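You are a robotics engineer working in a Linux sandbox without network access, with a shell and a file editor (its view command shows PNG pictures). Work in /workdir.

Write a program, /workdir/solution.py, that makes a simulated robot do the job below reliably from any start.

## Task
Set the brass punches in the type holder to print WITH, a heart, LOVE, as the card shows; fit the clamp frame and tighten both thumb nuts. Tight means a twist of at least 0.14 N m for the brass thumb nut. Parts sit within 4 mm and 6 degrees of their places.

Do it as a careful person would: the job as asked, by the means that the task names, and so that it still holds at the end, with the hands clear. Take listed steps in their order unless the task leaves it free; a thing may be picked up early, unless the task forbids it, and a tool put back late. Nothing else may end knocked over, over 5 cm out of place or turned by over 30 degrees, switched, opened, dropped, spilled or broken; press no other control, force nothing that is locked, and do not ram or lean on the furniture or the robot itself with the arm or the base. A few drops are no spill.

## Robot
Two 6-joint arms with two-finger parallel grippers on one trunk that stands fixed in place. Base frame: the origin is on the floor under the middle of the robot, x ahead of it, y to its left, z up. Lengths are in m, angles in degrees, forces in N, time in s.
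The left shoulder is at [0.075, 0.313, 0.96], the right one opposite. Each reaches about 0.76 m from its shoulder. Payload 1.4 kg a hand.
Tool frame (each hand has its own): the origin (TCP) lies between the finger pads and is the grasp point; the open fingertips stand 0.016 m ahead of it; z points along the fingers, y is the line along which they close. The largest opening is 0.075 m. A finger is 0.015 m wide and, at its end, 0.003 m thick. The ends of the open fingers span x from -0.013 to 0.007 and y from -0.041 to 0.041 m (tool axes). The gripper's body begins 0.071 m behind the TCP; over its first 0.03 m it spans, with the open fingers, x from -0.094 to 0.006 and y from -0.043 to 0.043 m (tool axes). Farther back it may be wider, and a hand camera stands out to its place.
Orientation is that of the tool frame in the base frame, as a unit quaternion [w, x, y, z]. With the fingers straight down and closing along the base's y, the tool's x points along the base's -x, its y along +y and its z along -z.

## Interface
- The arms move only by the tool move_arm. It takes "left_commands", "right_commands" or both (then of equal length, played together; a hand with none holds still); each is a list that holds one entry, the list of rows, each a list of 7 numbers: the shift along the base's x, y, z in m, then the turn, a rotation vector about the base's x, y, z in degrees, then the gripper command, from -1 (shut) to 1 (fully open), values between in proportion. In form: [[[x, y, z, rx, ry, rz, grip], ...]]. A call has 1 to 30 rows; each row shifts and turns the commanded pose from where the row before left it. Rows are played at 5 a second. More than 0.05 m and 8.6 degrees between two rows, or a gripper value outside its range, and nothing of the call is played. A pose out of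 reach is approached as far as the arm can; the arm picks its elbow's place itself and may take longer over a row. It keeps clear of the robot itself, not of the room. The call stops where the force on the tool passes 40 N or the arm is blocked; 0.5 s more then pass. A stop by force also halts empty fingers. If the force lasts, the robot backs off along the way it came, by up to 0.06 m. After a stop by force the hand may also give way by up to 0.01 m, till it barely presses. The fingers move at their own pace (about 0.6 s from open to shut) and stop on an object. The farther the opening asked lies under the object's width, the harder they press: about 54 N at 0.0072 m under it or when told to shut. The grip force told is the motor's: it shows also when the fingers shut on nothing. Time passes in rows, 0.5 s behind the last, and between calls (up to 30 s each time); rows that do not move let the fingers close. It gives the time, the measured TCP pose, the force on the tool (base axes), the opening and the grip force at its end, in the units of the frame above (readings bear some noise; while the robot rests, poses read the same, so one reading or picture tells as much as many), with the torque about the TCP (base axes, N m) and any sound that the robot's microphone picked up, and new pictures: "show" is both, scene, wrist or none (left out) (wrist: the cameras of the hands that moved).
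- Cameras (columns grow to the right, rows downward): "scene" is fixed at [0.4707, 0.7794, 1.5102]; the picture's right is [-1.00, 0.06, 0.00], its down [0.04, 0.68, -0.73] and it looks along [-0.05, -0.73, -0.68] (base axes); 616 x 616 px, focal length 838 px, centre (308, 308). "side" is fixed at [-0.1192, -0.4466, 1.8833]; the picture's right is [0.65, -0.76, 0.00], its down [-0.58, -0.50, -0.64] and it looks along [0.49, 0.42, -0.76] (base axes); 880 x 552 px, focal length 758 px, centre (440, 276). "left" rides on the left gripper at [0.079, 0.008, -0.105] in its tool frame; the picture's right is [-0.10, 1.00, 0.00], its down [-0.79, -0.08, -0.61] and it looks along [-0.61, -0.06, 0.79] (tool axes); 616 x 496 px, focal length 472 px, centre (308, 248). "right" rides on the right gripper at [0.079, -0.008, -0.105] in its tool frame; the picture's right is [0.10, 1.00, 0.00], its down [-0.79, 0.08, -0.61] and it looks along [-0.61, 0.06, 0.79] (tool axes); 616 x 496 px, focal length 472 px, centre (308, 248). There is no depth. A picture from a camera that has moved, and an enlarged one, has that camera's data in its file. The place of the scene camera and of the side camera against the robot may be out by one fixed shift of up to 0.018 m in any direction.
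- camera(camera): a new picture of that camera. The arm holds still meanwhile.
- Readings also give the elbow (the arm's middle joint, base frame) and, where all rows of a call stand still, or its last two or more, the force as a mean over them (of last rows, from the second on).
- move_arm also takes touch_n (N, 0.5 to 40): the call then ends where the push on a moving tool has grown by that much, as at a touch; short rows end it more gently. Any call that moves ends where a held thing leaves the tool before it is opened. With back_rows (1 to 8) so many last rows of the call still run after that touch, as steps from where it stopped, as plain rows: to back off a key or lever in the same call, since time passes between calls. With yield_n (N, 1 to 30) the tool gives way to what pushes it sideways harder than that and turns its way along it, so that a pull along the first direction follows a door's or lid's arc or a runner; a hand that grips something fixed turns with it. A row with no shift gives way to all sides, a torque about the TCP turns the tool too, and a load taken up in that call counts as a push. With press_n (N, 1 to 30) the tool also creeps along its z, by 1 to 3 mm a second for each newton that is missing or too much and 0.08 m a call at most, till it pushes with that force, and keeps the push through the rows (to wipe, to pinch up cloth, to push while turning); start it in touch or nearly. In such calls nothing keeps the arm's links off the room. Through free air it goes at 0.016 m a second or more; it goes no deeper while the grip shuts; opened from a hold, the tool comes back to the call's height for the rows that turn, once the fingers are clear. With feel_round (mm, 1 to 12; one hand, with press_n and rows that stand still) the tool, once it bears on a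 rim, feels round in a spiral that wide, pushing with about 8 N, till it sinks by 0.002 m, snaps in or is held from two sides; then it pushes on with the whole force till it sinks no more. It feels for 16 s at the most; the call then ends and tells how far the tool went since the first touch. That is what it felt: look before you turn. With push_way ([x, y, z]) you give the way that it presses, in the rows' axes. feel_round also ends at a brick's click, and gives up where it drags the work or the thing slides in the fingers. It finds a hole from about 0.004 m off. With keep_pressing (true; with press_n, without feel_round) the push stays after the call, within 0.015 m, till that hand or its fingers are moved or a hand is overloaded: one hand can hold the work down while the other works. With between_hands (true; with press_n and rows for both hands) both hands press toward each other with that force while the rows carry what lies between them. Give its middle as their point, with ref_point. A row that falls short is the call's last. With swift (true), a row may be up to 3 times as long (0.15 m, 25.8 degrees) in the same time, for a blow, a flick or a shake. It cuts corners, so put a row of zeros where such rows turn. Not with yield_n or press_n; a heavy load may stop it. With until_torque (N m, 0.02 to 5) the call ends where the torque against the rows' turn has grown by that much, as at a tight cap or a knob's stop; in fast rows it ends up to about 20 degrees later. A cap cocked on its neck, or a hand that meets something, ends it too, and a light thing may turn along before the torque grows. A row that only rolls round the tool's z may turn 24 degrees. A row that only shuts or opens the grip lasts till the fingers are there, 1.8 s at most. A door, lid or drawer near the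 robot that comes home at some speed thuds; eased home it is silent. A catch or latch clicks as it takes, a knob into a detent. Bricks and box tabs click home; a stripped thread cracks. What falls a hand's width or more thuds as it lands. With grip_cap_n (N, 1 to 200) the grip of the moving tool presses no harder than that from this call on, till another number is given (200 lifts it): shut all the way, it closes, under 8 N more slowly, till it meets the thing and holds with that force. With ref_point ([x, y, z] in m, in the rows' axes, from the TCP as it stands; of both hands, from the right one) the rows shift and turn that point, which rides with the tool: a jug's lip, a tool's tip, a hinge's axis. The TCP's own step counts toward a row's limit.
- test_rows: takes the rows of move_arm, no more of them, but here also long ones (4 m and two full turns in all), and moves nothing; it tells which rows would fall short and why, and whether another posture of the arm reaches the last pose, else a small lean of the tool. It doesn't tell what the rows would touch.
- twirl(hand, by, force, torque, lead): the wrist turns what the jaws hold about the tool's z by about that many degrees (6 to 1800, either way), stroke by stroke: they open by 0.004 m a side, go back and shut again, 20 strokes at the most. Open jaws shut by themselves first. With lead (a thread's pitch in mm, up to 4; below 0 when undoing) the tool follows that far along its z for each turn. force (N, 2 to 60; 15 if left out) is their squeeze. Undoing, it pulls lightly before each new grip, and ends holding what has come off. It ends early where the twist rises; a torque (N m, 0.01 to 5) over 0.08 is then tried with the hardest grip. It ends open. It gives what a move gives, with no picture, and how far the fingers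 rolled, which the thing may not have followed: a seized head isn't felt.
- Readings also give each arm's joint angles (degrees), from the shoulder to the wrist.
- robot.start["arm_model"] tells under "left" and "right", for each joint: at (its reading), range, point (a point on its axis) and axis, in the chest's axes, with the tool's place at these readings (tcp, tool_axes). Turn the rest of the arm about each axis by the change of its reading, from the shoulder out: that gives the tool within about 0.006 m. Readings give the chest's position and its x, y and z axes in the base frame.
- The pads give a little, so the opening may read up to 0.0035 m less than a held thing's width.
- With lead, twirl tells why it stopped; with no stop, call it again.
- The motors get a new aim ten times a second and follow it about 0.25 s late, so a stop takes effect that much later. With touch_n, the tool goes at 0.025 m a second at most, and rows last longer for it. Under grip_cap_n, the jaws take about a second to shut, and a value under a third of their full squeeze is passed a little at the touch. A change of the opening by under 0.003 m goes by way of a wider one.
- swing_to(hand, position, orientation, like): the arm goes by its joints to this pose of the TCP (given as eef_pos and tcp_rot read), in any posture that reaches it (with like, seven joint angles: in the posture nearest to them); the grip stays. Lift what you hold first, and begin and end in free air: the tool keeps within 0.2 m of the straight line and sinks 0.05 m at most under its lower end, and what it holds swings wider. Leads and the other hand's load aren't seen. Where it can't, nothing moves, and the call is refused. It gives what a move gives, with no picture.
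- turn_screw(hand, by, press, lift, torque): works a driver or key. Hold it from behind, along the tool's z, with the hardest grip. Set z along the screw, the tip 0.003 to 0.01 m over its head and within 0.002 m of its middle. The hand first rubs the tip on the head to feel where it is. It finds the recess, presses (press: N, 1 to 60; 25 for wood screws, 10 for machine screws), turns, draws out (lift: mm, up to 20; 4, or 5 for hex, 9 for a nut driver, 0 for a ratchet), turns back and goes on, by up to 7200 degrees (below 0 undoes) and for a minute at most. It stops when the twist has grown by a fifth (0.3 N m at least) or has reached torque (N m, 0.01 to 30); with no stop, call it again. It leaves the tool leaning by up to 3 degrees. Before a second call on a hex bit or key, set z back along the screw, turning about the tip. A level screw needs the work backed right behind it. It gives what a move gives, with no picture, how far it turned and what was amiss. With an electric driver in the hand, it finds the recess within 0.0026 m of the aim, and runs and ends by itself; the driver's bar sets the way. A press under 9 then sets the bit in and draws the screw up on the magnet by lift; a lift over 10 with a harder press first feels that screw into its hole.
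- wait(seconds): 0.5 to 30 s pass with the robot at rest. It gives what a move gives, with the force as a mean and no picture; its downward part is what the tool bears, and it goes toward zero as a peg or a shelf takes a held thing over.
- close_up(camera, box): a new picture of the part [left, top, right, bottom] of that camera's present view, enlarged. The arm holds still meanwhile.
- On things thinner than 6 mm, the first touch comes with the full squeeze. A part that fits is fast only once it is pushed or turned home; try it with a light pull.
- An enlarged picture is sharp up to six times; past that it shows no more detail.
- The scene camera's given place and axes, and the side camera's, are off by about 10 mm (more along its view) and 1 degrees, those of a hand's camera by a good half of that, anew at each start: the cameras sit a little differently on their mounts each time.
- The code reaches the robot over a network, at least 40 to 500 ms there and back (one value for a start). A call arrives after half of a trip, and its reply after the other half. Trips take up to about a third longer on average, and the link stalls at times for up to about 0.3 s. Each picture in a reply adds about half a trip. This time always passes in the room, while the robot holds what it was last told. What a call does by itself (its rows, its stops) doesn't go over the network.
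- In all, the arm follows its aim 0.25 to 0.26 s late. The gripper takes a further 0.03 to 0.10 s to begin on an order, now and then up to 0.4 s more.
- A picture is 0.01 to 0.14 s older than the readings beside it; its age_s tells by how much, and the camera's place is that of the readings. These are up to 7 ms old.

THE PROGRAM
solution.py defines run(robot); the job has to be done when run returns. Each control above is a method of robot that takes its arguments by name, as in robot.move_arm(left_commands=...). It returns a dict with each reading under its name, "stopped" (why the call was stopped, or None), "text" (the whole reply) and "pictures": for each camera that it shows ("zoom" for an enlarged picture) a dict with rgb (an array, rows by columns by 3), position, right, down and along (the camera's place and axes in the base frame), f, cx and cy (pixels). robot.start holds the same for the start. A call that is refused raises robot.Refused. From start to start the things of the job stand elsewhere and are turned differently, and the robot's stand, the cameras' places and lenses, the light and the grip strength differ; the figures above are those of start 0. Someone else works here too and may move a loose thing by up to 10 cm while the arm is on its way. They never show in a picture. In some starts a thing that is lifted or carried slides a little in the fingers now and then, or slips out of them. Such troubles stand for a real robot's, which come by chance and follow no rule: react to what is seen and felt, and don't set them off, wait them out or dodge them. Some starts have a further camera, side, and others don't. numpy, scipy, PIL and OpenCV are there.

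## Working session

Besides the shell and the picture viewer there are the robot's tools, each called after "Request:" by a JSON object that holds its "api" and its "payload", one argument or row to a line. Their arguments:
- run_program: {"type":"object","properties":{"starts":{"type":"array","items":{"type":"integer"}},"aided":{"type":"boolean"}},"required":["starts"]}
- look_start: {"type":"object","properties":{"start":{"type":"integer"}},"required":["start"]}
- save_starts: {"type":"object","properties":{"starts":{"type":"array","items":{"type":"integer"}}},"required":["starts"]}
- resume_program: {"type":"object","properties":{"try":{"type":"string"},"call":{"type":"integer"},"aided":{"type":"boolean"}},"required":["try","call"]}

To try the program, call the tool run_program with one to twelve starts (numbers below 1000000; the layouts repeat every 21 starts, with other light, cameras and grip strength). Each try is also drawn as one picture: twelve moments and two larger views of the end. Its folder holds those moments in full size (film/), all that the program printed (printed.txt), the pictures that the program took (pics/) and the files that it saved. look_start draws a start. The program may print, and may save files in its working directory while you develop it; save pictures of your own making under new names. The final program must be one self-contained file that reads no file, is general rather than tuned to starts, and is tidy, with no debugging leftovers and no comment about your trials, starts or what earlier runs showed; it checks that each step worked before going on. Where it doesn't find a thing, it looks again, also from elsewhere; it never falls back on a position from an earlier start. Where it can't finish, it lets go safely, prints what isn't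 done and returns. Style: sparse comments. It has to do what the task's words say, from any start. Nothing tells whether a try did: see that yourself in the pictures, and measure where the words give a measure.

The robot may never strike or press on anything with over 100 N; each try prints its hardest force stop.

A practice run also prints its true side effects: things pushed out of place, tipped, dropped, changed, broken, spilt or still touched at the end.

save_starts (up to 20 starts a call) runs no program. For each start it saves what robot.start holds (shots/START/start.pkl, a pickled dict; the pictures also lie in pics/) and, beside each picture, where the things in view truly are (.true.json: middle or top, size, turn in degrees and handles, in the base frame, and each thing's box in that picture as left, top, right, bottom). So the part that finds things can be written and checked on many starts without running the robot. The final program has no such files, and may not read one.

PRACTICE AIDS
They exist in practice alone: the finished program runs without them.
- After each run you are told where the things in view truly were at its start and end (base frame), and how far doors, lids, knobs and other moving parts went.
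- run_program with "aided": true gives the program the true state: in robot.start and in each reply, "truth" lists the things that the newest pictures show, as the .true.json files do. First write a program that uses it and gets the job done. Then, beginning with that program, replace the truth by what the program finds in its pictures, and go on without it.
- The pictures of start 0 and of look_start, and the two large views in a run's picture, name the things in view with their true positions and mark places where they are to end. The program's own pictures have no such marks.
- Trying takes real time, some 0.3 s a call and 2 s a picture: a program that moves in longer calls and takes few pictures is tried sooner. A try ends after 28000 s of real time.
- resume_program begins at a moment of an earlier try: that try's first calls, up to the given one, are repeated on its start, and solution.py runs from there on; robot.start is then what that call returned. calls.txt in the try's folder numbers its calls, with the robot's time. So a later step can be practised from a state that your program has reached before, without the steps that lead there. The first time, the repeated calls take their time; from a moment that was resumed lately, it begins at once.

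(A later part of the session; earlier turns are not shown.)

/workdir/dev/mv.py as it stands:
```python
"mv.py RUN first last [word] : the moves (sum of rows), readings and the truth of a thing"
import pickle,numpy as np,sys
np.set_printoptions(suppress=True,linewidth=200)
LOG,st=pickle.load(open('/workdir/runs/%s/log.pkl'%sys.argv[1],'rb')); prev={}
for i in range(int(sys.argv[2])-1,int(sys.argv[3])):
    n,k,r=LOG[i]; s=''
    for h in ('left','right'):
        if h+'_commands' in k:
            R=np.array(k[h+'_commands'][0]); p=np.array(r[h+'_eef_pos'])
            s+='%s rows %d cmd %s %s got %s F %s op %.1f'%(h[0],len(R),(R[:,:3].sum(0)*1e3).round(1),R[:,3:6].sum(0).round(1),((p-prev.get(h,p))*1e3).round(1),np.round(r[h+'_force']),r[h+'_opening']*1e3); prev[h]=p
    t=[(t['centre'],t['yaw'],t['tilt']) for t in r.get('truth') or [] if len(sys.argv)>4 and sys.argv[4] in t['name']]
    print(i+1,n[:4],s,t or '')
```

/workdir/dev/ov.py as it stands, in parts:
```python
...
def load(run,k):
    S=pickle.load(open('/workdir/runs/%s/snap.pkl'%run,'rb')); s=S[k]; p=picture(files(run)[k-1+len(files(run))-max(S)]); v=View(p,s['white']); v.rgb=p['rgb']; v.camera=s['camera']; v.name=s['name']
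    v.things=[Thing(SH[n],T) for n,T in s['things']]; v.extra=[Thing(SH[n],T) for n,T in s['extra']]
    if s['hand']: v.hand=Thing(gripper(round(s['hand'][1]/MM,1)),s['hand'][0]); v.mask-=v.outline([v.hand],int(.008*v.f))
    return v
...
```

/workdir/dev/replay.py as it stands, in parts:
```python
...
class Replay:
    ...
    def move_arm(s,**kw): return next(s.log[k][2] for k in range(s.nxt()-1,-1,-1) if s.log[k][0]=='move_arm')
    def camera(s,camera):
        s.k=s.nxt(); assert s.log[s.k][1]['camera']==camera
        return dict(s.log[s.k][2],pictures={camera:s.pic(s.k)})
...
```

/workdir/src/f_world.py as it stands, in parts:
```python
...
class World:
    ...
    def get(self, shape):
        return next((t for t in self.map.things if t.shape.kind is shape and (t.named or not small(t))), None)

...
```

```bash
cd /workdir && for s in 1029 1031 1035; do echo == $s; grep "TAKE\|TROUBLE\|SURVEY\|SLIP\|NUDGE\|CHAOS\|PUT BACK\| frame " runs/035_start$s/trace.txt | grep -v "saw \|miss " | cut -c1-140 | awk '/frame|nut/{f=1} f' | grep -v " TAKE [A-Z] \| TAKE heart" | head -30; done
```

```text
== 1029
 13 p5      20   NEW s frame [556.9 -35.8 772. ] yaw -94.2 tilt 0.0 d [ 0.1 -0.2 -0.3] sup 0.82 tint 0.71 let 0.00 sh 1.00
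 53 p34     91 TAKE nut [ 492.3 -165.3  760. ] yaw 4.5 tilt 0.0 right lean 0 slant 0 w21.8 sp34 k0 c0.11 -> [ 547. -193.  760.] yaw -90.0 ti
 72 p37    121 TAKE holder [657.3 -33.1 760. ] yaw -92.4 tilt 0.0 right lean 25 slant 25 w10.5 sp22 k102 c1.22 -> [ 476. -200.  760.] yaw -9
 97 p42    169 CHAOS drop W [448.4 -17.  790.7] yaw -60.0 tilt 0.2
 99 p42    171 TROUBLE the left hand lost what it held
 99 p42    171 SLIPPED/RECOVER left W op 0.00
128 p51    221   NOT TAKEN op 29.60
226 p66    396 CHAOS drop H [477.4   7.5 799.8] yaw -104.6 tilt 1.6
228 p66    398 TROUBLE the left hand lost what it held
228 p66    398 SLIPPED/RECOVER left H op 0.00
232 p68    401 TAKE H? [466.2  10.3 767.1] yaw -174.8 tilt 91.3 left lean 37 slant 12 w18.0 sp34 k179946 c1.05 -> [448.  -17.  761.8] yaw -1
302 p80    533 CHAOS drop heart [ 476.8 -190.9  800.8] yaw -90.1 tilt 0.4
304 p80    535 TROUBLE the right hand lost what it held
304 p80    535 SLIPPED/RECOVER right heart op 0.00
467 p110   801   NOT TAKEN op 30.00
551 p126   937 TAKE frame [563.4 -38.4 772. ] yaw -94.4 tilt 0.0 right lean 24 slant 0 w44.0 sp56 k272 c0.43 -> [ 474.9 -198.1  779.8] yaw -
572 p130   968   frame True [-0.4  0.4 14.5] yaw -0.1 tilt 0.1 0.81
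572 p130   968 TAKE nut [495.5 -53.1 760.1] yaw 1.6 tilt 0.0 right lean 0 slant 0 w21.8 sp34 k120000 c0.01 
613 p137  1056 PUT BACK
622 p139  1075 TAKE nut [495.2 -52.3 760. ] yaw 1.5 tilt 0.0 right lean 0 slant 0 w21.8 sp34 k100000 c0.01 
631 p140  1089 CHAOS drop nut [ 511.  -123.   792.4] yaw -22.8 tilt 0.6
633 p140  1091 TROUBLE the right hand lost what it held
633 p140  1091 SLIPPED/RECOVER right nut op 0.00
637 p142  1094 TAKE nut [ 512.1 -124.7  760. ] yaw -1.0 tilt 0.0 right lean 0 slant 0 w21.8 sp34 k0 c0.15 
655 p144  1121 CHAOS drop nut [ 476.1 -299.7  808.5] yaw 8.8 tilt 0.1
657 p144  1123 TROUBLE the right hand lost what it held
657 p144  1123 SLIPPED/RECOVER right nut op 0.00
661 p146  1126 TAKE nut [ 546.5 -192.7  760. ] yaw -90.1 tilt 0.0 right lean 0 slant 0 w21.8 sp34 k200000 c0.01 
803 p153  1338 PUT BACK
812 p155  1356 TAKE nut [ 547.8 -195.   760. ] yaw -89.6 tilt 0.0 right lean 0 slant 0 w21.8 sp34 k180000 c0.01 
== 1031
 18 p8      32   NEW l frame [493.6 -81.  772. ] yaw -94.5 tilt 0.0 d [ 2.3  1.9 -0.7] sup 0.74 tint 0.69 let 0.00 sh 1.00
 61 p41    108 TAKE holder [574.4 -79.9 760. ] yaw -93.8 tilt 0.0 right lean 15 slant 15 w10.5 sp22 k108 c0.63 -> [ 422. -248.  760.] yaw -9
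170 p59    299 TROUBLE the right hand lost what it held
170 p59    299 SLIPPED/RECOVER right T op 0.00
174 p61    302 TAKE T? [496.5 -24.9 770. ] yaw 85.2 tilt 36.8 right lean 1 slant 24 w14.0 sp36 k89964 c2.64 -> [ 492. -347.  760.] yaw 135.0
177 p63    314   NOT TAKEN op 36.00
179 p64    322   NOT TAKEN op 26.10
189 p65    339 CHAOS drop T [ 493.8 -109.3  798.5] yaw -94.4 tilt 23.2
191 p65    342 TROUBLE the right hand lost what it held
191 p65    342 SLIPPED/RECOVER right T op 0.00
194 p66    345 SURVEY
213 p81    370 TAKE T? [ 485.7 -100.8  774.4] yaw 79.3 tilt 53.4 right lean 13 slant 0 w14.0 sp26 k270066 c0.63 -> [ 492.  -303.   763.8] ya
239 p87    423 CHAOS drop T [ 421.4 -276.   798.6] yaw -90.2 tilt 0.2
241 p87    425 TROUBLE the right hand lost what it held
241 p87    425 SLIPPED/RECOVER right T op 0.00
245 p89    428 SURVEY
292 p117   496 CHAOS drop T [ 419.1 -273.9  812. ] yaw -90.1 tilt 0.6
294 p117   499 TROUBLE the right hand lost what it held
294 p117   499 SLIPPED/RECOVER right T op 0.00
298 p119   502 TAKE T? [ 510.6 -266.4  774. ] yaw -98.0 tilt 104.1 right lean 50 slant 0 w14.0 sp26 k89946 c2.12 -> [ 503.  -358.   765.6] y
326 p123   554 CHAOS drop T [ 493.2 -310.7  794.4] yaw 109.7 tilt 0.7
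328 p123   556 TROUBLE the right hand lost what it held
328 p123   556 SLIPPED/RECOVER right T op 0.00
331 p124   559 SURVEY
387 p146   668   NOT TAKEN op 29.90
410 p151   714 SURVEY
547 p187   940 SURVEY
610 p208  1034 TAKE frame [495.9 -80.2 772. ] yaw -94.7 tilt 0.0 right lean 0 slant 0 w44.0 sp56 k256 c0.26 -> [ 420.4 -247.1  779.8] yaw -9
618 p209  1049 TROUBLE the right hand lost what it held
618 p209  1049 SLIPPED/RECOVER right frame op 0.00
== 1035
 14 p5      21   NEW s frame [ 492.3 -190.1  772. ] yaw -91.0 tilt 0.0 d [0.  0.1 0. ] sup 0.86 tint 0.73 let 0.00 sh 1.00
 54 p34     87 TAKE holder [ 552.7 -188.   760. ] yaw -85.8 tilt 0.0 right lean 0 slant 0 w48.0 sp60 k2 c0.02 -> [ 404. -188.  760.] yaw -90
 64 p35    107 CHAOS drop holder [ 417.3 -183.   803.6] yaw -89.4 tilt 1.2
 66 p35    109 TROUBLE the right hand lost what it held
 66 p35    109 SLIPPED/RECOVER right holder op 0.00
 69 p36    113 SURVEY
 92 p46    164 TAKE holder [ 415.8 -179.3  760. ] yaw -87.6 tilt 0.0 right lean 0 slant 0 w48.0 sp60 k8 c0.06 -> [ 404. -200.  760.] yaw -90
116 p54    199   NOT TAKEN op 33.50
191 p65    327 CHAOS drop I [ 423.8 -210.9  804. ] yaw 79.9 tilt 0.4
193 p65    330 TROUBLE the right hand lost what it held
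193 p65    330 SLIPPED/RECOVER right I op 0.00
347 p94    577 CHAOS drop L [ 404.9 -369.2  780.8] yaw 180.0 tilt 0.1
349 p94    579 TROUBLE the right hand lost what it held
349 p94    579 SLIPPED/RECOVER right L op 0.00
463 p121   752 TAKE frame [ 478.6 -177.   772. ] yaw -90.5 tilt 0.0 right lean 0 slant 0 w44.0 sp56 k256 c0.26 -> [ 401.1 -199.5  779.8] yaw
478 p123   773 CHAOS drop frame [ 400.9 -199.4  801.6] yaw -90.1 tilt 0.2
480 p123   776 TROUBLE the right hand lost what it held
480 p123   776 SLIPPED/RECOVER right frame op 0.00
483 p124   779   frame False [-0.2 -1.4 14.9] yaw 0.1 tilt 3.2 0.53
484 p125   779 SURVEY
509 p136   844 SURVEY
534 p147   910 SURVEY
559 p158   975 TROUBLE a part is nowhere to be seen
559 p158   975 SURVEY
584 p169  1039 SURVEY
609 p180  1103 SURVEY
634 p191  1170 SURVEY
659 p202  1238 TROUBLE a part is nowhere to be seen
659 p202  1238 SURVEY
684 p213  1304 SURVEY
```

```bash
cd /workdir && grep "TAKE\|TROUBLE\|SURVEY\|SLIP\|NUDGE\|CHAOS\|PUT BACK\|   frame " runs/035_start1031/trace.txt | awk '$1>=610' | cut -c1-150 | head -36; python dev/mv.py 035_start1031 616 620 'clamp frame' | cut -c1-200; grep -v "MAP\| dq " runs/035_start1029/trace.txt | awk '$1>=572 && $1<=830' | grep "follow\|hold \|TAKE\|PUT\|NUT\|nut" | cut -c1-190 | head -40
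```

```text
610 p208  1034 TAKE frame [495.9 -80.2 772. ] yaw -94.7 tilt 0.0 right lean 0 slant 0 w44.0 sp56 k256 c0.26 -> [ 420.4 -247.1  779.8] yaw -90.3 tilt 0
618 p209  1049 TROUBLE the right hand lost what it held
618 p209  1049 SLIPPED/RECOVER right frame op 0.00
621 p210  1052 TAKE frame [491.5 -82.5 769.6] yaw -93.3 tilt 0.7 right lean 1 slant 0 w44.0 sp56 k256 c0.40 -> [ 420.2 -246.5  779.8] yaw -90.3 tilt 0
628 p211  1064 CHAOS drop frame [492.2 -82.4 770.3] yaw -93.6 tilt 0.6
632 p211  1072 CHAOS drop frame [ 484.1 -148.8  804.5] yaw -92.7 tilt 0.7
634 p211  1074 TROUBLE the right hand lost what it held
634 p211  1074 SLIPPED/RECOVER right frame op 0.00
637 p212  1078 TAKE frame [ 483.6 -149.8  769.5] yaw -92.7 tilt 3.0 right lean 15 slant 0 w44.0 sp56 k268 c0.35 -> [ 420.2 -246.2  779.8] yaw -90.4 ti
650 p213  1098 TROUBLE the right hand lost what it held
650 p213  1098 SLIPPED/RECOVER right frame op 0.00
653 p214  1101 TAKE frame [ 480.8 -150.6  770.2] yaw -92.5 tilt 3.4 right lean 15 slant 0 w44.0 sp56 k196 c0.46 -> [ 420.1 -246.3  779.8] yaw -90.4 ti
673 p218  1133   frame True [ 0.7 -0.1 15.7] yaw -0.0 tilt 0.1 0.87
673 p218  1133 TAKE nut [ 501.3 -243.   760. ] yaw -3.1 tilt 0.0 right lean 0 slant 0 w21.8 sp34 k100000 c0.00 
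694 p221  1169 TAKE nut [ 425.5 -102.4  760. ] yaw -2.6 tilt 0.0 right lean 0 slant 0 w21.8 sp34 k0 c0.00 
701 p222  1181 CHAOS drop nut [ 422.2 -137.1  805.5] yaw 28.5 tilt 0.4
703 p222  1183 TROUBLE the right hand lost what it held
703 p222  1183 SLIPPED/RECOVER right nut op 0.00
707 p224  1186 TAKE nut [422.5 -98.5 760. ] yaw -3.1 tilt 0.0 right lean 0 slant 0 w21.8 sp34 k0 c0.00 
716 p226  1200 CHAOS drop nut [ 421.5 -147.4  799.3] yaw 39.0 tilt 0.1
718 p226  1202 TROUBLE the right hand lost what it held
718 p226  1202 SLIPPED/RECOVER right nut op 0.00
722 p228  1205 SURVEY
754 p246  1269 SURVEY
784 p262  1323 SURVEY
815 p279  1383 TROUBLE a part is nowhere to be seen
815 p279  1383 SURVEY
845 p295  1434 SURVEY
875 p311  1486 SURVEY
906 p328  1547 SURVEY
935 p343  1594 TROUBLE a part is nowhere to be seen
935 p343  1594 SURVEY
965 p359  1644 SURVEY
996 p376  1701 SURVEY
1026 p392  1760 SURVEY
1054 p407  1806 TAKE nut [ 424.2 -143.4  787.3] yaw -43.2 tilt 88.5 right lean 7 slant 0 w21.8 sp34 k99910 c3.85 -> [ 492.2 -253.5  770.5] yaw -178.2 
616 move r rows 1 cmd [0. 0. 0.] [0. 0. 0.] got [0. 0. 0.] F [-8. -4.  1.] op 43.5 [([0.49, -0.078, 0.774], -94.0, 0)]
617 move r rows 6 cmd [ 0.  0. 28.] [0. 0. 0.] got [-1.3 -0.2 22.3] F [ 2.  1. -6.] op 43.5 [([0.488, -0.079, 0.795], -94.0, 1)]
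618 move r rows 12 cmd [ -70.5 -168.    21.1] [-0.  -0.8  4.4] got [ -6.1 -78.9  13. ] F [-7. -3. -0.] op 0.0 [([0.487, -0.082, 0.774], -93.0, 0)]
619 move r rows 5 cmd [ 0.1 -0.3 39.8] [-0.  0.  0.] got [-0.8 -0.5 36.1] F [ 0. -0. -2.] op 0.0 [([0.487, -0.082, 0.774], -93.0, 0)]
620 move r rows 1 cmd [0. 0. 0.] [0. 0. 0.] got [0.4 0.  2.6] F [-5. -2. -2.] op 75.1 [([0.487, -0.082, 0.774], -93.0, 0)]
572 p130   968 TAKE nut [495.5 -53.1 760.1] yaw 1.6 tilt 0.0 right lean 0 slant 0 w21.8 sp34 k120000 c0.01 
574 p131   972   saw r nut [496.6 -54.4 760. ] yaw 1.6 tilt 0.0 d [ 1.1 -1.3 -0. ] sup 0.93 tint 0.87 let 0.00 sh 1.00
582 p132   985   hold False d [0. 0. 0.] [0. 0. 0.] sup 0.59 let 0.00 sh 0.79
585 p133   991   hold False d [0. 0. 0.] [0. 0. 0.] sup 0.35 let 0.00 sh 0.71
590 p133  1003     follow {'until_torque': 0.22} None err [-0.4  1.3  1.4] left 2 F [ 4. -0.  6.] [0.01, 0.07, 0.07] op 20.70 in holder [98.4 -0.3 26.3] [  -1.8    0.8 -149.4]
591 p133  1005     follow {} None err [-0.5 -1.3 -3.6] left 0 F [ 1. -1. -2.] [0.04, -0.04, 0.0] op 20.70 in holder [99.7 -0.8 29.7] [  -2.     1.  -149.6]
594 p134  1013   hold False d [0. 0. 0.] [0. 0. 0.] sup 0.30 let 0.00 sh 0.68
597 p135  1018   hold False d [0. 0. 0.] [0. 0. 0.] sup 0.34 let 0.00 sh 0.72
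602 p135  1033     follow {'until_torque': 0.22} None err [-0.1  2.7  1.2] left 1 F [ 4. -2.  5.] [-0.01, 0.13, 0.08] op 20.70 in holder [97.3 -0.  26. ] [  -1.     0.7 -149.6]
603 p135  1034     follow {} None err [-0.3  0.5 -3.6] left 0 F [ 0. -2. -2.] [-0.02, -0.03, -0.01] op 20.70 in holder [96.7 -0.3 29.4] [  -1.3    0.6 -149.7]
606 p136  1040   hold False d [0. 0. 0.] [0. 0. 0.] sup 0.25 let 0.00 sh 0.71
608 p137  1044   hold False d [0. 0. 0.] [0. 0. 0.] sup 0.32 let 0.00 sh 0.72
611 p137  1053     follow {'until_torque': 0.22} None err [-0.4  3.4  1.7] left 1 F [ 5. -1.  2.] [0.01, 0.06, 0.05] op 20.70 in holder [96.6 -0.4 26.6] [  -1.1    0.5 -149.3]
612 p137  1055     follow {} None err [-0.  -0.1 -1.5] left 0 F [ 0.  0. -2.] [0.03, -0.05, 0.01] op 20.70 in holder [96.7 -0.5 32. ] [  -1.1    0.3 -149.4]
613 p137  1056 PUT BACK
616 p138  1066   hold False d [0. 0. 0.] [0. 0. 0.] sup 0.56 let 0.00 sh 0.77
622 p139  1075   saw r nut [495.2 -52.3 760. ] yaw 1.5 tilt 0.0 d [-2.   2.7  0. ] sup 0.93 tint 0.90 let 0.00 sh 1.00
622 p139  1075 TAKE nut [495.2 -52.3 760. ] yaw 1.5 tilt 0.0 right lean 0 slant 0 w21.8 sp34 k100000 c0.01 
631 p140  1089 CHAOS drop nut [ 511.  -123.   792.4] yaw -22.8 tilt 0.6
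633 p140  1091 SLIPPED/RECOVER right nut op 0.00
637 p142  1094   NEW r nut [ 512.1 -124.7  760. ] yaw -1.0 tilt 0.0 d [ 0.1  0.9 -2.2] sup 0.96 tint 0.88 let 0.00 sh 1.00
637 p142  1094 TAKE nut [ 512.1 -124.7  760. ] yaw -1.0 tilt 0.0 right lean 0 slant 0 w21.8 sp34 k0 c0.15 
654 p144  1118   hold True d [-0.8 -0.1 -0.6] [-0.   0.4 -0. ] sup 0.95 let 0.00 sh 0.70
655 p144  1121 CHAOS drop nut [ 476.1 -299.7  808.5] yaw 8.8 tilt 0.1
657 p144  1123 SLIPPED/RECOVER right nut op 0.00
661 p146  1126 TAKE nut [ 546.5 -192.7  760. ] yaw -90.1 tilt 0.0 right lean 0 slant 0 w21.8 sp34 k200000 c0.01 
663 p147  1135   saw r nut [ 547.4 -194.   760. ] yaw -90.1 tilt 0.0 d [ 1.  -1.2 -0. ] sup 0.93 tint 0.87 let 0.00 sh 1.00
671 p148  1148   hold True d [-2.8 -0.1  0.2] [-0.   1.4 -0. ] sup 0.93 let 0.00 sh 0.71
676 p149  1154   hold True d [ 0.9 -0.  -0.6] [-0.   2.6  0. ] sup 0.75 let 0.00 sh 0.71
718 p149  1213     follow {'until_torque': 0.22} None err [1.2 4.  3.4] left 12 F [-7. -1. 31.] [-0.11, 0.19, 0.07] op 20.70 in holder [98.7 -1.3 29.1] [-13.7   6.3 132.6]
719 p149  1214     follow {} None err [ 4.1 -0.1 -1.6] left 8 F [-6. -1. 20.] [0.0, 0.17, 0.02] op 20.70 in holder [100.5   1.4  35.4] [-23.   10.4 134.2]
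722 p150  1223   hold True d [-0.7  0.   0.3] [-0.   1.8 -0. ] sup 0.92 let 0.00 sh 0.71
725 p151  1227   hold True d [ 0.3 -0.  -0.3] [-0.   0.5 -0. ] sup 0.85 let 0.00 sh 0.71
776 p151  1296     follow {'until_torque': 0.22} None err [0.8 4.2 4.6] left 11 F [-2. -2. 30.] [-0.14, 0.13, 0.07] op 20.70 in holder [97.5 -1.7 30.2] [-10.    7.9 132.6]
777 p151  1298     follow {} None err [ 4.5  0.6 -2.5] left 10 F [-8. -4.  9.] [0.0, 0.13, -0.02] op 20.70 in holder [98.5  0.8 36. ] [-20.   14.5 133.9]
780 p152  1304   hold True d [-0.3  0.  -0. ] [-0.  1. -0.] sup 0.97 let 0.00 sh 0.71
782 p153  1306   hold True d [ 0.5 -0.1 -0.6] [-0.   0.4 -0. ] sup 0.93 let 0.00 sh 0.71
801 p153  1335     follow {'until_torque': 0.22} None err [-1.  -1.1  3. ] left 5 F [-3.  0. 28.] [-0.11, 0.08, 0.04] op 20.70 in holder [101.2  -2.4  28. ] [ -2.1   6.  131.2]
802 p153  1336     follow {} None err [ 3.8 -0.8 -1.1] left 4 F [-4.  1. 17.] [0.06, 0.0, -0.03] op 20.70 in holder [102.    0.3  34.2] [ -3.7  10.7 131.3]
803 p153  1338 PUT BACK
```

```bash
cd /workdir && python dev/mv.py 035_start1031 715 722 'nut' | cut -c1-230; python dev/mv.py 035_start1029 655 660 'nut' | cut -c1-230;  python dev/mv.py 035_start1029 718 718 'nut' | cut -c1-230; python dev/mv.py 035_start1035 479 484 'clamp' | cut -c1-230; python dev/ov.py 035_start1031 1 3 227n 228n 407 ; cp v/m.png v/a.png; python dev/ov.py 035_start1035 1 3 123 124 125; cp v/m.png v/b.png;  python dev/ov.py 035_start1024 1 3 32 38n 43n; python - <<'E'
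import cv2,numpy as np
ims=[cv2.imread('/workdir/v/%s.png'%n) for n in 'abm']
w=max(i.shape[1] for i in ims)
cv2.imwrite('/workdir/v/m.png',np.vstack([np.pad(i,((0,0),(0,w-i.shape[1]),(0,0))) for i in ims]))
E
```

```text
715 came  [([0.418, -0.144, 0.817], 106.0, 180), ([0.415, -0.345, 0.792], -25.0, 0)]
716 move r rows 3 cmd [ -1.   -0.3 -14.9] [ 0.4 -0.2  0.4] got [0. 0. 0.] F [0. 0. 1.] op 20.3 [([0.417, -0.145, 0.806], 106.0, 179), ([0.415, -0.345, 0.792], -25.0, 0)]
717 move r rows 1 cmd [0. 0. 0.] [0. 0. 0.] got [-0.2  0.   0. ] F [1. 1. 1.] op 32.2 [([0.417, -0.145, 0.786], 105.0, 180), ([0.415, -0.345, 0.792], -25.0, 0)]
718 move r rows 1 cmd [0. 0. 0.] [0. 0. 0.] got [0.  0.1 0. ] F [2. 1. 1.] op 0.0 [([0.417, -0.145, 0.786], 105.0, 180), ([0.415, -0.345, 0.792], -25.0, 0)]
719 move r rows 5 cmd [ 0.5 -0.8 43.2] [ 0.  -0.2  0.1] got [ 0.3 -1.3 40. ] F [ 1.  1. -2.] op 0.0 [([0.417, -0.145, 0.786], 105.0, 180), ([0.415, -0.345, 0.792], -25.0, 0)]
720 move r rows 1 cmd [0. 0. 0.] [0. 0. 0.] got [-0.3  0.4  1.5] F [ 2.  1. -1.] op 74.5 [([0.417, -0.145, 0.786], 105.0, 180), ([0.415, -0.345, 0.792], -25.0, 0)]
721 came  [([0.417, -0.145, 0.786], 105.0, 180), ([0.415, -0.345, 0.792], -25.0, 0)]
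722 clos  [([0.417, -0.145, 0.786], 105.0, 180), ([0.415, -0.345, 0.792], -25.0, 0)]
655 move r rows 2 cmd [ 0.5  2.3 -9.3] [ 0.1 -0.2  0.3] got [0. 0. 0.] F [ 1. -1.  2.] op 20.4 [([0.474, -0.297, 0.815], 159.0, 1), ([0.544, -0.191, 0.765], -123.0, 0)]
656 move r rows 1 cmd [0. 0. 0.] [0. 0. 0.] got [-0.4  0.6 -0.1] F [ 2. -0.  2.] op 32.2 [([0.473, -0.296, 0.792], 157.0, 0), ([0.544, -0.191, 0.765], -123.0, 0)]
657 move r rows 1 cmd [0. 0. 0.] [0. 0. 0.] got [-0.3 -0.3 -0.2] F [2. 0. 0.] op 0.0 [([0.473, -0.296, 0.792], 157.0, 0), ([0.544, -0.191, 0.765], -123.0, 0)]
658 move r rows 5 cmd [ 0.8 -0.6 42.6] [ 0.  -0.1  0.2] got [ 0.9 -0.3 38.8] F [ 0.  1. -3.] op 0.0 [([0.473, -0.296, 0.792], 157.0, 0), ([0.544, -0.191, 0.765], -123.0, 0)]
659 move r rows 1 cmd [0. 0. 0.] [0. 0. 0.] got [ 0.5 -0.1  1. ] F [-3. -0. -2.] op 74.7 [([0.473, -0.296, 0.792], 157.0, 0), ([0.544, -0.191, 0.765], -123.0, 0)]
660 came  [([0.473, -0.296, 0.792], 157.0, 0), ([0.544, -0.191, 0.765], -123.0, 0)]
718 move r rows 23 cmd [1.2 1.  0.4] [   4.9    0.3 -128.9] got [0. 0. 0.] F [-7. -1. 31.] op 20.7 [([0.473, -0.296, 0.792], 32.0, 0), ([0.474, -0.296, 0.803], 9.0, 10)]
479 move r rows 1 cmd [0. 0. 0.] [0. 0. 0.] got [0. 0. 0.] F [-3. -1.  1.] op 55.5 [([0.402, -0.196, 0.789], -90.0, 29)]
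480 move r rows 1 cmd [0. 0. 0.] [0. 0. 0.] got [ 1.3 -0.3  0.2] F [-2. -1.  1.] op 0.0 [([0.401, -0.196, 0.789], -90.0, 30)]
481 move r rows 5 cmd [ 1.9 -0.9 40.4] [-0.2 -0.6 -0.2] got [ 0.3 -0.9 37.6] F [-0.  0. -2.] op 0.0 [([0.401, -0.196, 0.789], -90.0, 30)]
482 move r rows 1 cmd [0. 0. 0.] [0. 0. 0.] got [0.3 0.5 0.9] F [-1.  0. -1.] op 75.0 [([0.401, -0.196, 0.789], -90.0, 30)]
483 came  [([0.401, -0.196, 0.789], -90.0, 30)]
484 came  [([0.401, -0.196, 0.789], -90.0, 30)]
```

View /workdir/v/m.png

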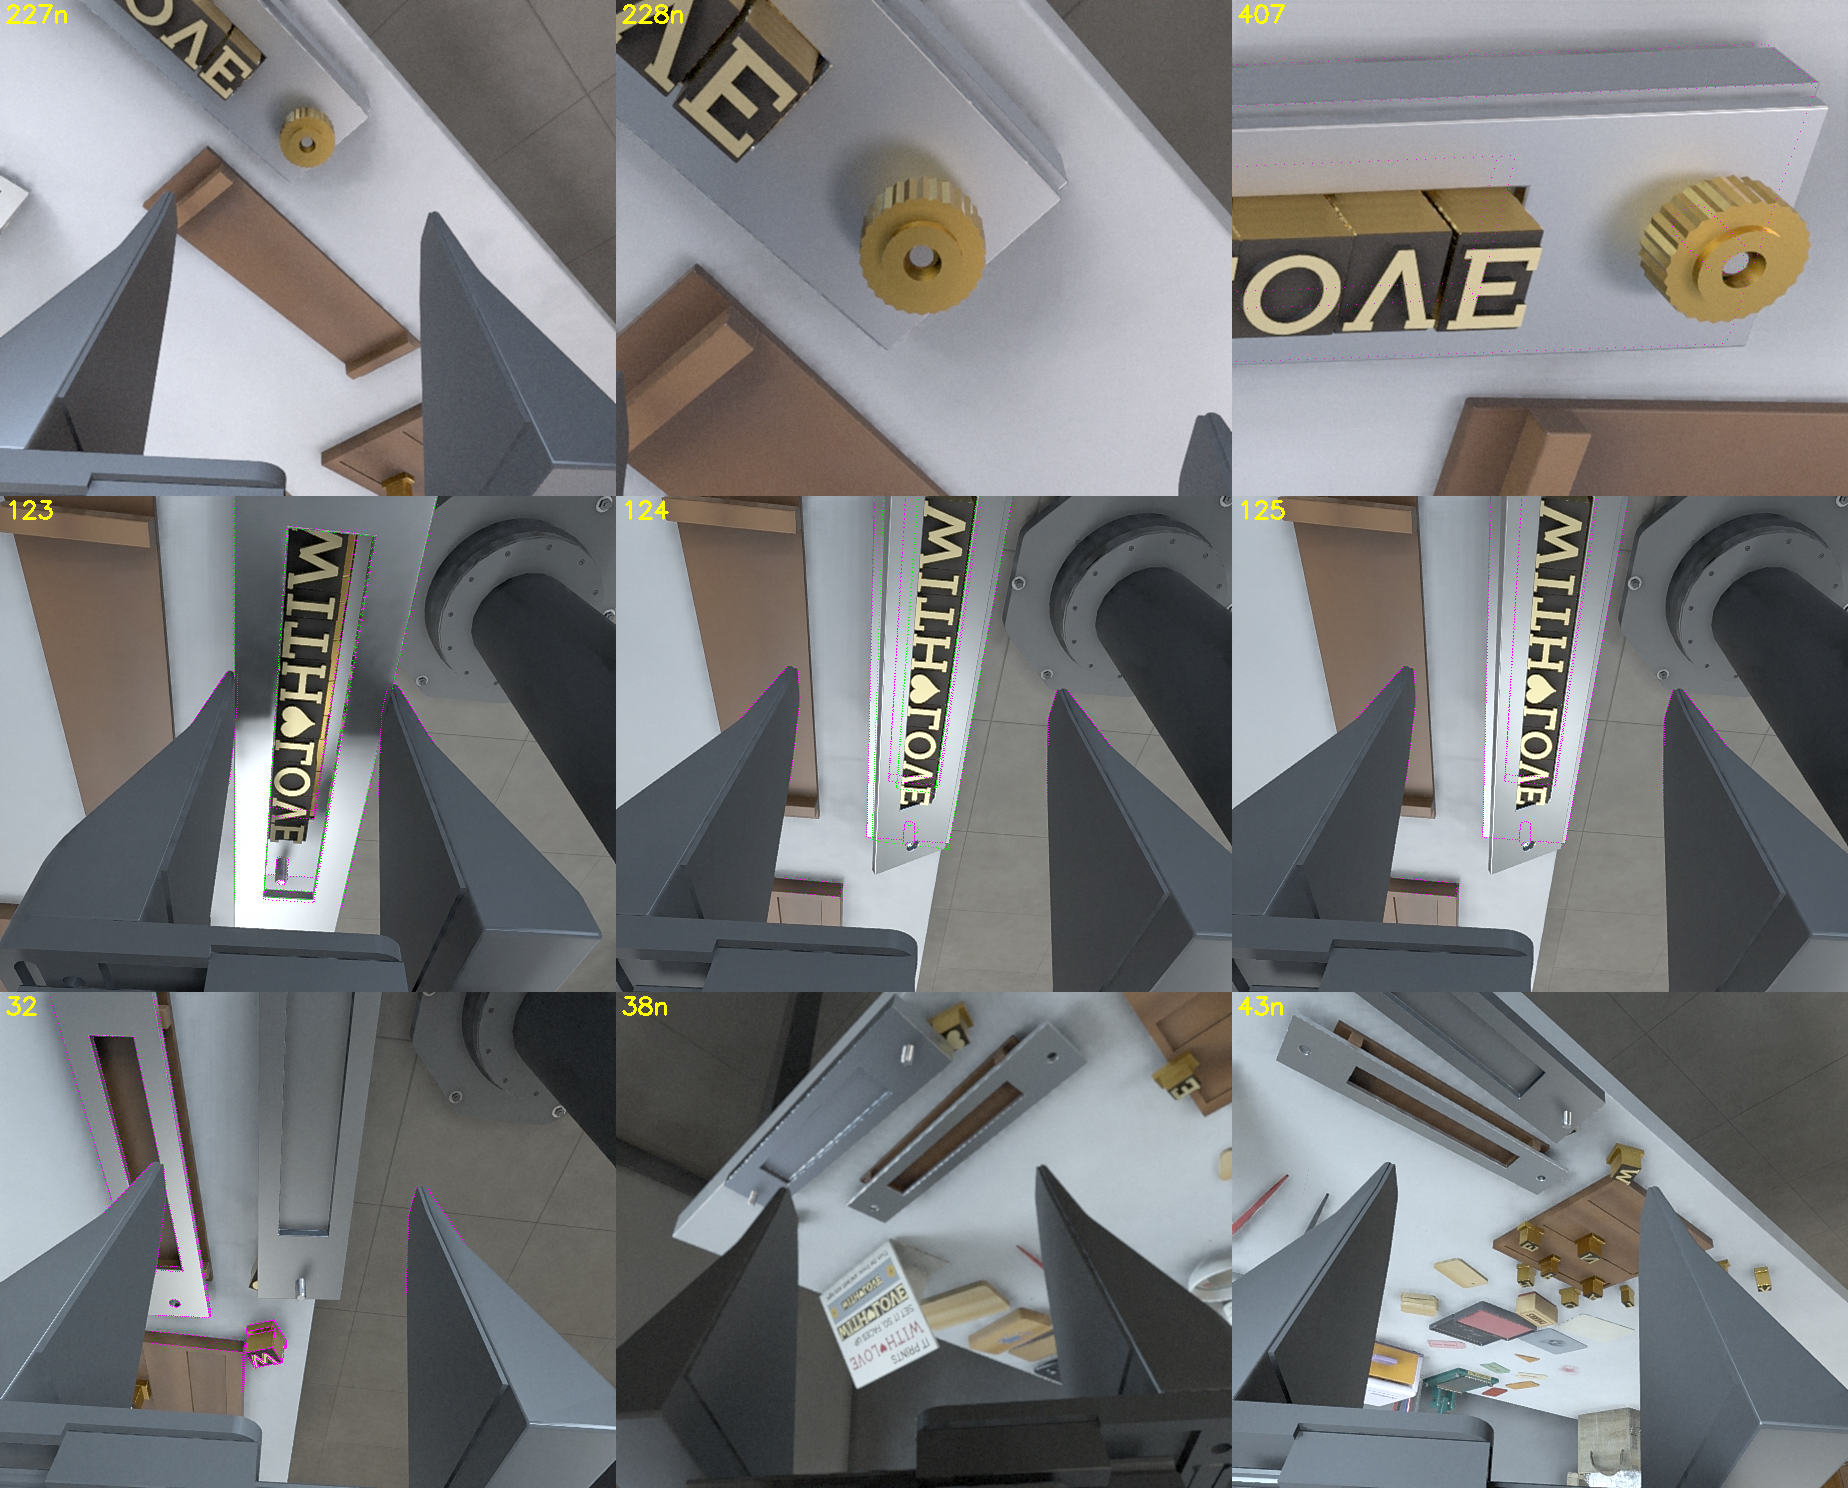

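```bash
cd /workdir && python - <<'E'
import pickle
LOG,st=pickle.load(open('runs/035_start58/log.pkl','rb'))
for i in (147,148,149): print(LOG[i][1], LOG[i][2]['text'][:400])
E
cat > solution.py <<'E'
def run(robot):
    def tell(r, what):
        print(what, r.get('t'), r['left_opening'], r['left_force'], [(t['centre'], t['yaw'], t['tilt']) for t in r.get('truth') or [] if ' t punch' in t['name']])
    tell(robot.start, 'start')
    tell(robot.move_arm(left_commands=[[[0, 0, 0, 0, 0, 0, 0.0292 / 0.0375 - 1]]]), 'open')
    tell(robot.wait(seconds=0.5), 'wait')
E
```

```text
{'left_commands': [[[-7.689338511307486e-06, -1.277484084243515e-06, -0.003307183435182992, 0.0003383024778213541, -0.00023435810688910816, -0.01272075276099497, -1.0], [-7.689338511307486e-06, -1.277484084243515e-06, -0.003307183435182992, 0.0003383024778213541, -0.00023435810688910816, -0.01272075276099497, -1.0], [-7.689338511307486e-06, -1.277484084243515e-06, -0.003307183435182992, 0.0003383024778213541, -0.00023435810688910816, -0.01272075276099497, -1.0], [0.0, 0.0, 0.0, 0.0, 0.0, 0.0, -1.0]]]} t: 241.2
left_eef_pos: [0.3825, 0.051, 0.7876]
left_tcp_rot: [-0.014, 0.244, 0.97, -0.013]
left_force: [-1.5, 0.3, 0.7]
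left_moment: [0.01, 0.02, -0.01]
left_opening: 0.0172
left_grip_force: 57.4
left_joint angles: [36.1, 50.5, 0.0, 76.9, 53.6, 88.1, 7.7]
left_elbow: [0.2409, 0.1681, 1.1282]
right_eef_pos: [0.2527, -0.393, 0.9775]
right_tcp_rot: [-0.021, 0.198, 0.98, 0.014]
right_force: [-1.5, -0.
{'left_commands': [[[-0.0008314806167932232, 0.0008300981843421193, -0.0037024820451802, 0.5940213313711452, 0.41068537237726616, -0.3167474853452511, -1.0], [0.0, 0.0, 0.0, 0.0, 0.0, 0.0, -1.0]]]} t: 242.3
left_eef_pos: [0.381, 0.051, 0.7835]
left_tcp_rot: [-0.021, 0.246, 0.969, -0.008]
left_force: [-4.9, 3.7, 2.9]
left_moment: [-0.07, 0.01, 0.0]
left_opening: 0.0172
left_grip_force: 57.3
left_joint angles: [36.2, 51.6, 0.0, 76.1, 54.2, 88.2, 7.7]
left_elbow: [0.2429, 0.1661, 1.1239]
right_eef_pos: [0.2527, -0.393, 0.9775]
right_tcp_rot: [-0.021, 0.198, 0.98, 0.014]
right_force: [-0.7, 0.2,
{'left_commands': [[[0.0, 0.0, 0.0, 0.0, 0.0, 0.0, -0.22133333333333316]]]} t: 243.3
left_eef_pos: [0.3807, 0.0519, 0.783]
left_tcp_rot: [-0.022, 0.246, 0.969, -0.008]
left_force: [-1.1, 0.1, 0.5]
left_mean force: [-0.96, 0.28, 0.91]
left_moment: [-0.03, 0.03, 0.04]
left_opening: 0.0289
left_grip_force: 0.0
left_joint angles: [36.2, 51.5, 0.0, 76.3, 54.1, 88.2, 7.7]
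left_elbow: [0.2429, 0.1661, 1.1239]
right_eef_pos: [0.2527, -0.393, 0.9775]
right_tcp_rot: [-0.021, 0.198,
```

Request:
{"api": "resume_program", "payload": {
  "try": "035_start58",
  "call": 149,
  "aided": true
}}

```text
start 58: the program ran to its end; ended at 244 s after 2 calls; force stops 0; side effects: type t on the floor; picture: runs/036_start58/film.png
truly, at the start (base frame, m): type holder middle [0.586, -0.024, 0.775], turned -88.0 degrees; letter w punch middle [0.412, 0.107, 0.772], turned 26.0 degrees; letter i punch middle [0.451, 0.335, 0.772], turned -101.0 degrees; letter t punch middle [0.518, 0.354, 0.772], turned -39.0 degrees; letter h punch middle [0.629, 0.188, 0.772], turned 154.0 degrees; heart punch middle [0.414, 0.03, 0.772], turned -16.0 degrees; letter l punch middle [0.574, 0.319, 0.772], turned 163.0 degrees; letter o punch middle [0.633, 0.271, 0.772], turned -107.0 degrees; letter v punch middle [0.424, 0.39, 0.772], turned 156.0 degrees; letter e punch middle [0.544, 0.119, 0.783], turned 5.0 degrees; clamp frame middle [0.481, -0.034, 0.774], turned -85.0 degrees; brass thumb nut middle [0.449, -0.217, 0.765], turned 46.0 degrees; brass thumb nut middle [0.457, -0.275, 0.765], turned -153.0 degrees; frame rest middle [0.481, -0.034, 0.766], turned -85.0 degrees; letter n punch middle [0.518, 0.181, 0.78], turned -90.0 degrees; setting card middle [0.595, -0.245, 0.815], turned -83.0 degrees
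truly, at the end (base frame, m): type holder middle [0.394, -0.114, 0.775], turned -90.0 degrees; letter w punch middle [0.395, -0.172, 0.782], turned -90.0 degrees; letter i punch middle [0.395, -0.156, 0.782], turned -90.0 degrees; letter t punch middle [1.125, 0.537, 0.015], turned -27.0 degrees; letter h punch middle [0.629, 0.188, 0.772], turned 154.0 degrees; heart punch middle [0.414, 0.03, 0.772], turned -16.0 degrees; letter l punch middle [0.574, 0.319, 0.772], turned 163.0 degrees; letter o punch middle [0.633, 0.271, 0.772], turned -107.0 degrees; letter v punch middle [0.424, 0.39, 0.772], turned 156.0 degrees; letter e punch middle [0.544, 0.119, 0.783], turned 5.0 degrees; clamp frame middle [0.481, -0.034, 0.774], turned -85.0 degrees; brass thumb nut middle [0.449, -0.217, 0.765], turned 46.0 degrees; brass thumb nut middle [0.457, -0.275, 0.765], turned -153.0 degrees; frame rest middle [0.481, -0.034, 0.766], turned -85.0 degrees; letter n punch middle [0.518, 0.181, 0.78], turned -90.0 degrees; type board middle [0.518, 0.2, 0.765], turned -90.0 degrees
start 242.3 0.0172 [-4.4, 4.2, 1.1] [([0.38, 0.05, 0.772], -30.0, 0)]
open 243.2 0.0289 [-0.6, 0.5, 0.8] [([0.426, 0.111, 0.067], -76.0, 84)]
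wait 244.3 0.0289 [0.0, -0.4, 0.5] [([1.124, 0.525, 0.017], -31.0, 161)]
```

```bash
cd /workdir && cat > solution.py <<'E'
def run(robot):
    def tell(r, what):
        print(what, r.get('t'), r['left_opening'], r['left_eef_pos'], r['left_force'], r['stopped'], [(t['centre'], t['yaw'], t['tilt']) for t in r.get('truth') or [] if ' t punch' in t['name']])
    tell(robot.wait(seconds=0.5), 'wait')
    robot.camera(camera='left')
    tell(robot.wait(seconds=2), 'wait')
    tell(robot.move_arm(left_commands=[[[0, 0, 0, 0, 0, 0, 0.0292 / 0.0375 - 1]]]), 'open')
    robot.camera(camera='left')
    tell(robot.wait(seconds=0.5), 'wait')
E
```

```text
(no output)
```

Request:
{"api": "resume_program", "payload": {
  "try": "035_start58",
  "call": 149,
  "aided": true
}}

```text
start 58: the program ran to its end; ended at 248 s after 6 calls; force stops 0; side effects: type t on the floor; picture: runs/037_start58/film.png
truly, at the start (base frame, m): type holder middle [0.586, -0.024, 0.775], turned -88.0 degrees; letter w punch middle [0.412, 0.107, 0.772], turned 26.0 degrees; letter i punch middle [0.451, 0.335, 0.772], turned -101.0 degrees; letter t punch middle [0.518, 0.354, 0.772], turned -39.0 degrees; letter h punch middle [0.629, 0.188, 0.772], turned 154.0 degrees; heart punch middle [0.414, 0.03, 0.772], turned -16.0 degrees; letter l punch middle [0.574, 0.319, 0.772], turned 163.0 degrees; letter o punch middle [0.633, 0.271, 0.772], turned -107.0 degrees; letter v punch middle [0.424, 0.39, 0.772], turned 156.0 degrees; letter e punch middle [0.544, 0.119, 0.783], turned 5.0 degrees; clamp frame middle [0.481, -0.034, 0.774], turned -85.0 degrees; brass thumb nut middle [0.449, -0.217, 0.765], turned 46.0 degrees; brass thumb nut middle [0.457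, -0.275, 0.765], turned -153.0 degrees; frame rest middle [0.481, -0.034, 0.766], turned -85.0 degrees; letter n punch middle [0.518, 0.181, 0.78], turned -90.0 degrees; setting card middle [0.595, -0.245, 0.815], turned -83.0 degrees
truly, at the end (base frame, m): type holder middle [0.394, -0.114, 0.775], turned -90.0 degrees; letter w punch middle [0.395, -0.172, 0.782], turned -90.0 degrees; letter i punch middle [0.395, -0.156, 0.782], turned -90.0 degrees; letter t punch middle [0.765, 0.841, 0.012], turned 5.0 degrees; letter h punch middle [0.629, 0.188, 0.772], turned 154.0 degrees; heart punch middle [0.414, 0.03, 0.772], turned -16.0 degrees; letter l punch middle [0.574, 0.319, 0.772], turned 163.0 degrees; letter o punch middle [0.633, 0.271, 0.772], turned -107.0 degrees; letter v punch middle [0.424, 0.39, 0.772], turned 156.0 degrees; letter e punch middle [0.544, 0.119, 0.783], turned 5.0 degrees; clamp frame middle [0.481, -0.034, 0.774], turned -85.0 degrees; brass thumb nut middle [0.449, -0.217, 0.765], turned 46.0 degrees; brass thumb nut middle [0.457, -0.275, 0.765], turned -153.0 degrees; frame rest middle [0.481, -0.034, 0.766], turned -85.0 degrees; letter n punch middle [0.518, 0.181, 0.78], turned -90.0 degrees; type board middle [0.518, 0.2, 0.765], turned -90.0 degrees
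wait 243.3 0.0172 [0.381, 0.051, 0.7835] [-4.4, 2.7, 1.7] None [([0.38, 0.05, 0.772], -30.0, 0)]
wait 246.1 0.0172 [0.3811, 0.051, 0.7835] [-3.2, 2.1, 1.6] None [([0.38, 0.05, 0.772], -30.0, 0)]
open 247.1 0.0289 [0.3809, 0.0518, 0.7828] [-0.2, 0.7, 2.4] None [([0.438, 0.197, 0.038], -20.0, 29)]
wait 248.3 0.0289 [0.3809, 0.0518, 0.7828] [-0.3, 1.3, 1.8] None [([0.765, 0.841, 0.012], 5.0, 0)]
```

```bash
cd /workdir && ls runs/037_start58/pics runs/037_start58/film; python - <<'E'
import cv2,glob,numpy as np
f=sorted(glob.glob('runs/037_start58/pics/*left.png'))[-2:]
g=sorted(glob.glob('runs/037_start58/film/*.png'))
ims=[cv2.imread(x) for x in f]
print(f,g, cv2.imread(g[-1]).shape)
cv2.imwrite('v/m.png',np.hstack(ims))
E
cat > solution.py <<'E'
def run(robot):
    def tell(r, what):
        print(what, r.get('t'), r['left_opening'], r['left_eef_pos'], r['left_force'], r['stopped'], [(t['centre'], t['yaw'], t['tilt']) for t in r.get('truth') or [] if ' t punch' in t['name']])
    tell(robot.move_arm(left_commands=[[[0, 0, 0.004, 0, 0, 0, -1], [0, 0, 0, 0, 0, 0, -1]]]), 'lift')
    tell(robot.move_arm(left_commands=[[[0, 0, 0, 0, 0, 0, 0.0292 / 0.0375 - 1]]]), 'open')
    robot.camera(camera='left')
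    tell(robot.wait(seconds=0.5), 'wait')
E
```

```text
runs/037_start58/film:
00_241s.png
01_241s.png
02_241s.png
03_241s.png
04_241s.png
05_241s.png
06_248s.png
07_248s.png
08_248s.png
09_248s.png
10_248s.png
11_248s.png

runs/037_start58/pics:
183_left.json
183_left.png
186_left.json
186_left.png
['runs/037_start58/pics/183_left.png', 'runs/037_start58/pics/186_left.png'] ['runs/037_start58/film/00_241s.png', 'runs/037_start58/film/01_241s.png', 'runs/037_start58/film/02_241s.png', 'runs/037_start58/film/03_241s.png', 'runs/037_start58/film/04_241s.png', 'runs/037_start58/film/05_241s.png', 'runs/037_start58/film/06_248s.png', 'runs/037_start58/film/07_248s.png', 'runs/037_start58/film/08_248s.png', 'runs/037_start58/film/09_248s.png', 'runs/037_start58/film/10_248s.png', 'runs/037_start58/film/11_248s.png'] (400, 640, 3)
```

View /workdir/v/m.png

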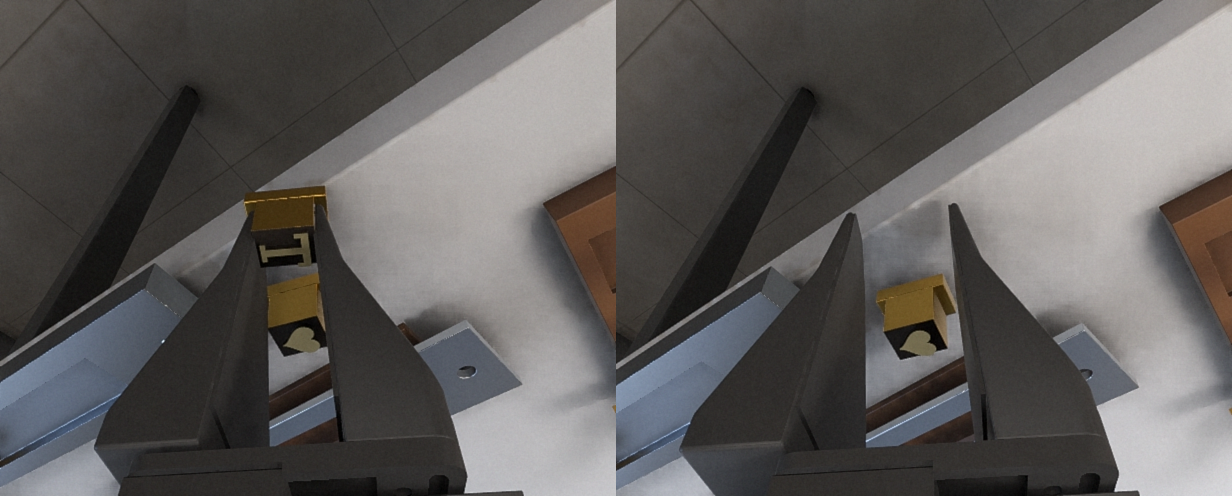

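Request:
{"api": "resume_program", "payload": {
  "try": "035_start58",
  "call": 149,
  "aided": true
}}

```text
start 58: the program ran to its end; ended at 246 s after 4 calls; force stops 0; side effects: type t on the floor; picture: runs/038_start58/film.png
truly, at the start (base frame, m): type holder middle [0.586, -0.024, 0.775], turned -88.0 degrees; letter w punch middle [0.412, 0.107, 0.772], turned 26.0 degrees; letter i punch middle [0.451, 0.335, 0.772], turned -101.0 degrees; letter t punch middle [0.518, 0.354, 0.772], turned -39.0 degrees; letter h punch middle [0.629, 0.188, 0.772], turned 154.0 degrees; heart punch middle [0.414, 0.03, 0.772], turned -16.0 degrees; letter l punch middle [0.574, 0.319, 0.772], turned 163.0 degrees; letter o punch middle [0.633, 0.271, 0.772], turned -107.0 degrees; letter v punch middle [0.424, 0.39, 0.772], turned 156.0 degrees; letter e punch middle [0.544, 0.119, 0.783], turned 5.0 degrees; clamp frame middle [0.481, -0.034, 0.774], turned -85.0 degrees; brass thumb nut middle [0.449, -0.217, 0.765], turned 46.0 degrees; brass thumb nut middle [0.457, -0.275, 0.765], turned -153.0 degrees; frame rest middle [0.481, -0.034, 0.766], turned -85.0 degrees; letter n punch middle [0.518, 0.181, 0.78], turned -90.0 degrees; setting card middle [0.595, -0.245, 0.815], turned -83.0 degrees
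truly, at the end (base frame, m): type holder middle [0.394, -0.114, 0.775], turned -90.0 degrees; letter w punch middle [0.395, -0.172, 0.782], turned -90.0 degrees; letter i punch middle [0.395, -0.156, 0.782], turned -90.0 degrees; letter t punch middle [0.303, 0.074, 0.007], turned -104.0 degrees; letter h punch middle [0.629, 0.188, 0.772], turned 154.0 degrees; heart punch middle [0.414, 0.03, 0.772], turned -16.0 degrees; letter l punch middle [0.574, 0.319, 0.772], turned 163.0 degrees; letter o punch middle [0.633, 0.271, 0.772], turned -107.0 degrees; letter v punch middle [0.424, 0.39, 0.772], turned 156.0 degrees; letter e punch middle [0.544, 0.119, 0.783], turned 5.0 degrees; clamp frame middle [0.481, -0.034, 0.774], turned -85.0 degrees; brass thumb nut middle [0.449, -0.217, 0.765], turned 46.0 degrees; brass thumb nut middle [0.457, -0.275, 0.765], turned -153.0 degrees; frame rest middle [0.481, -0.034, 0.766], turned -85.0 degrees; letter n punch middle [0.518, 0.181, 0.78], turned -90.0 degrees; type board middle [0.518, 0.2, 0.765], turned -90.0 degrees
lift 243.2 0.0172 [0.381, 0.0511, 0.7849] [-1.5, 1.3, -1.7] None [([0.38, 0.05, 0.773], -30.0, 0)]
open 244.2 0.0289 [0.38, 0.0518, 0.7851] [5.5, -4.2, -1.7] None [([0.316, 0.063, 0.128], -31.0, 46)]
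wait 245.5 0.0289 [0.38, 0.0518, 0.7851] [4.7, -3.9, -1.1] None [([0.303, 0.074, 0.007], -104.0, 90)]
```

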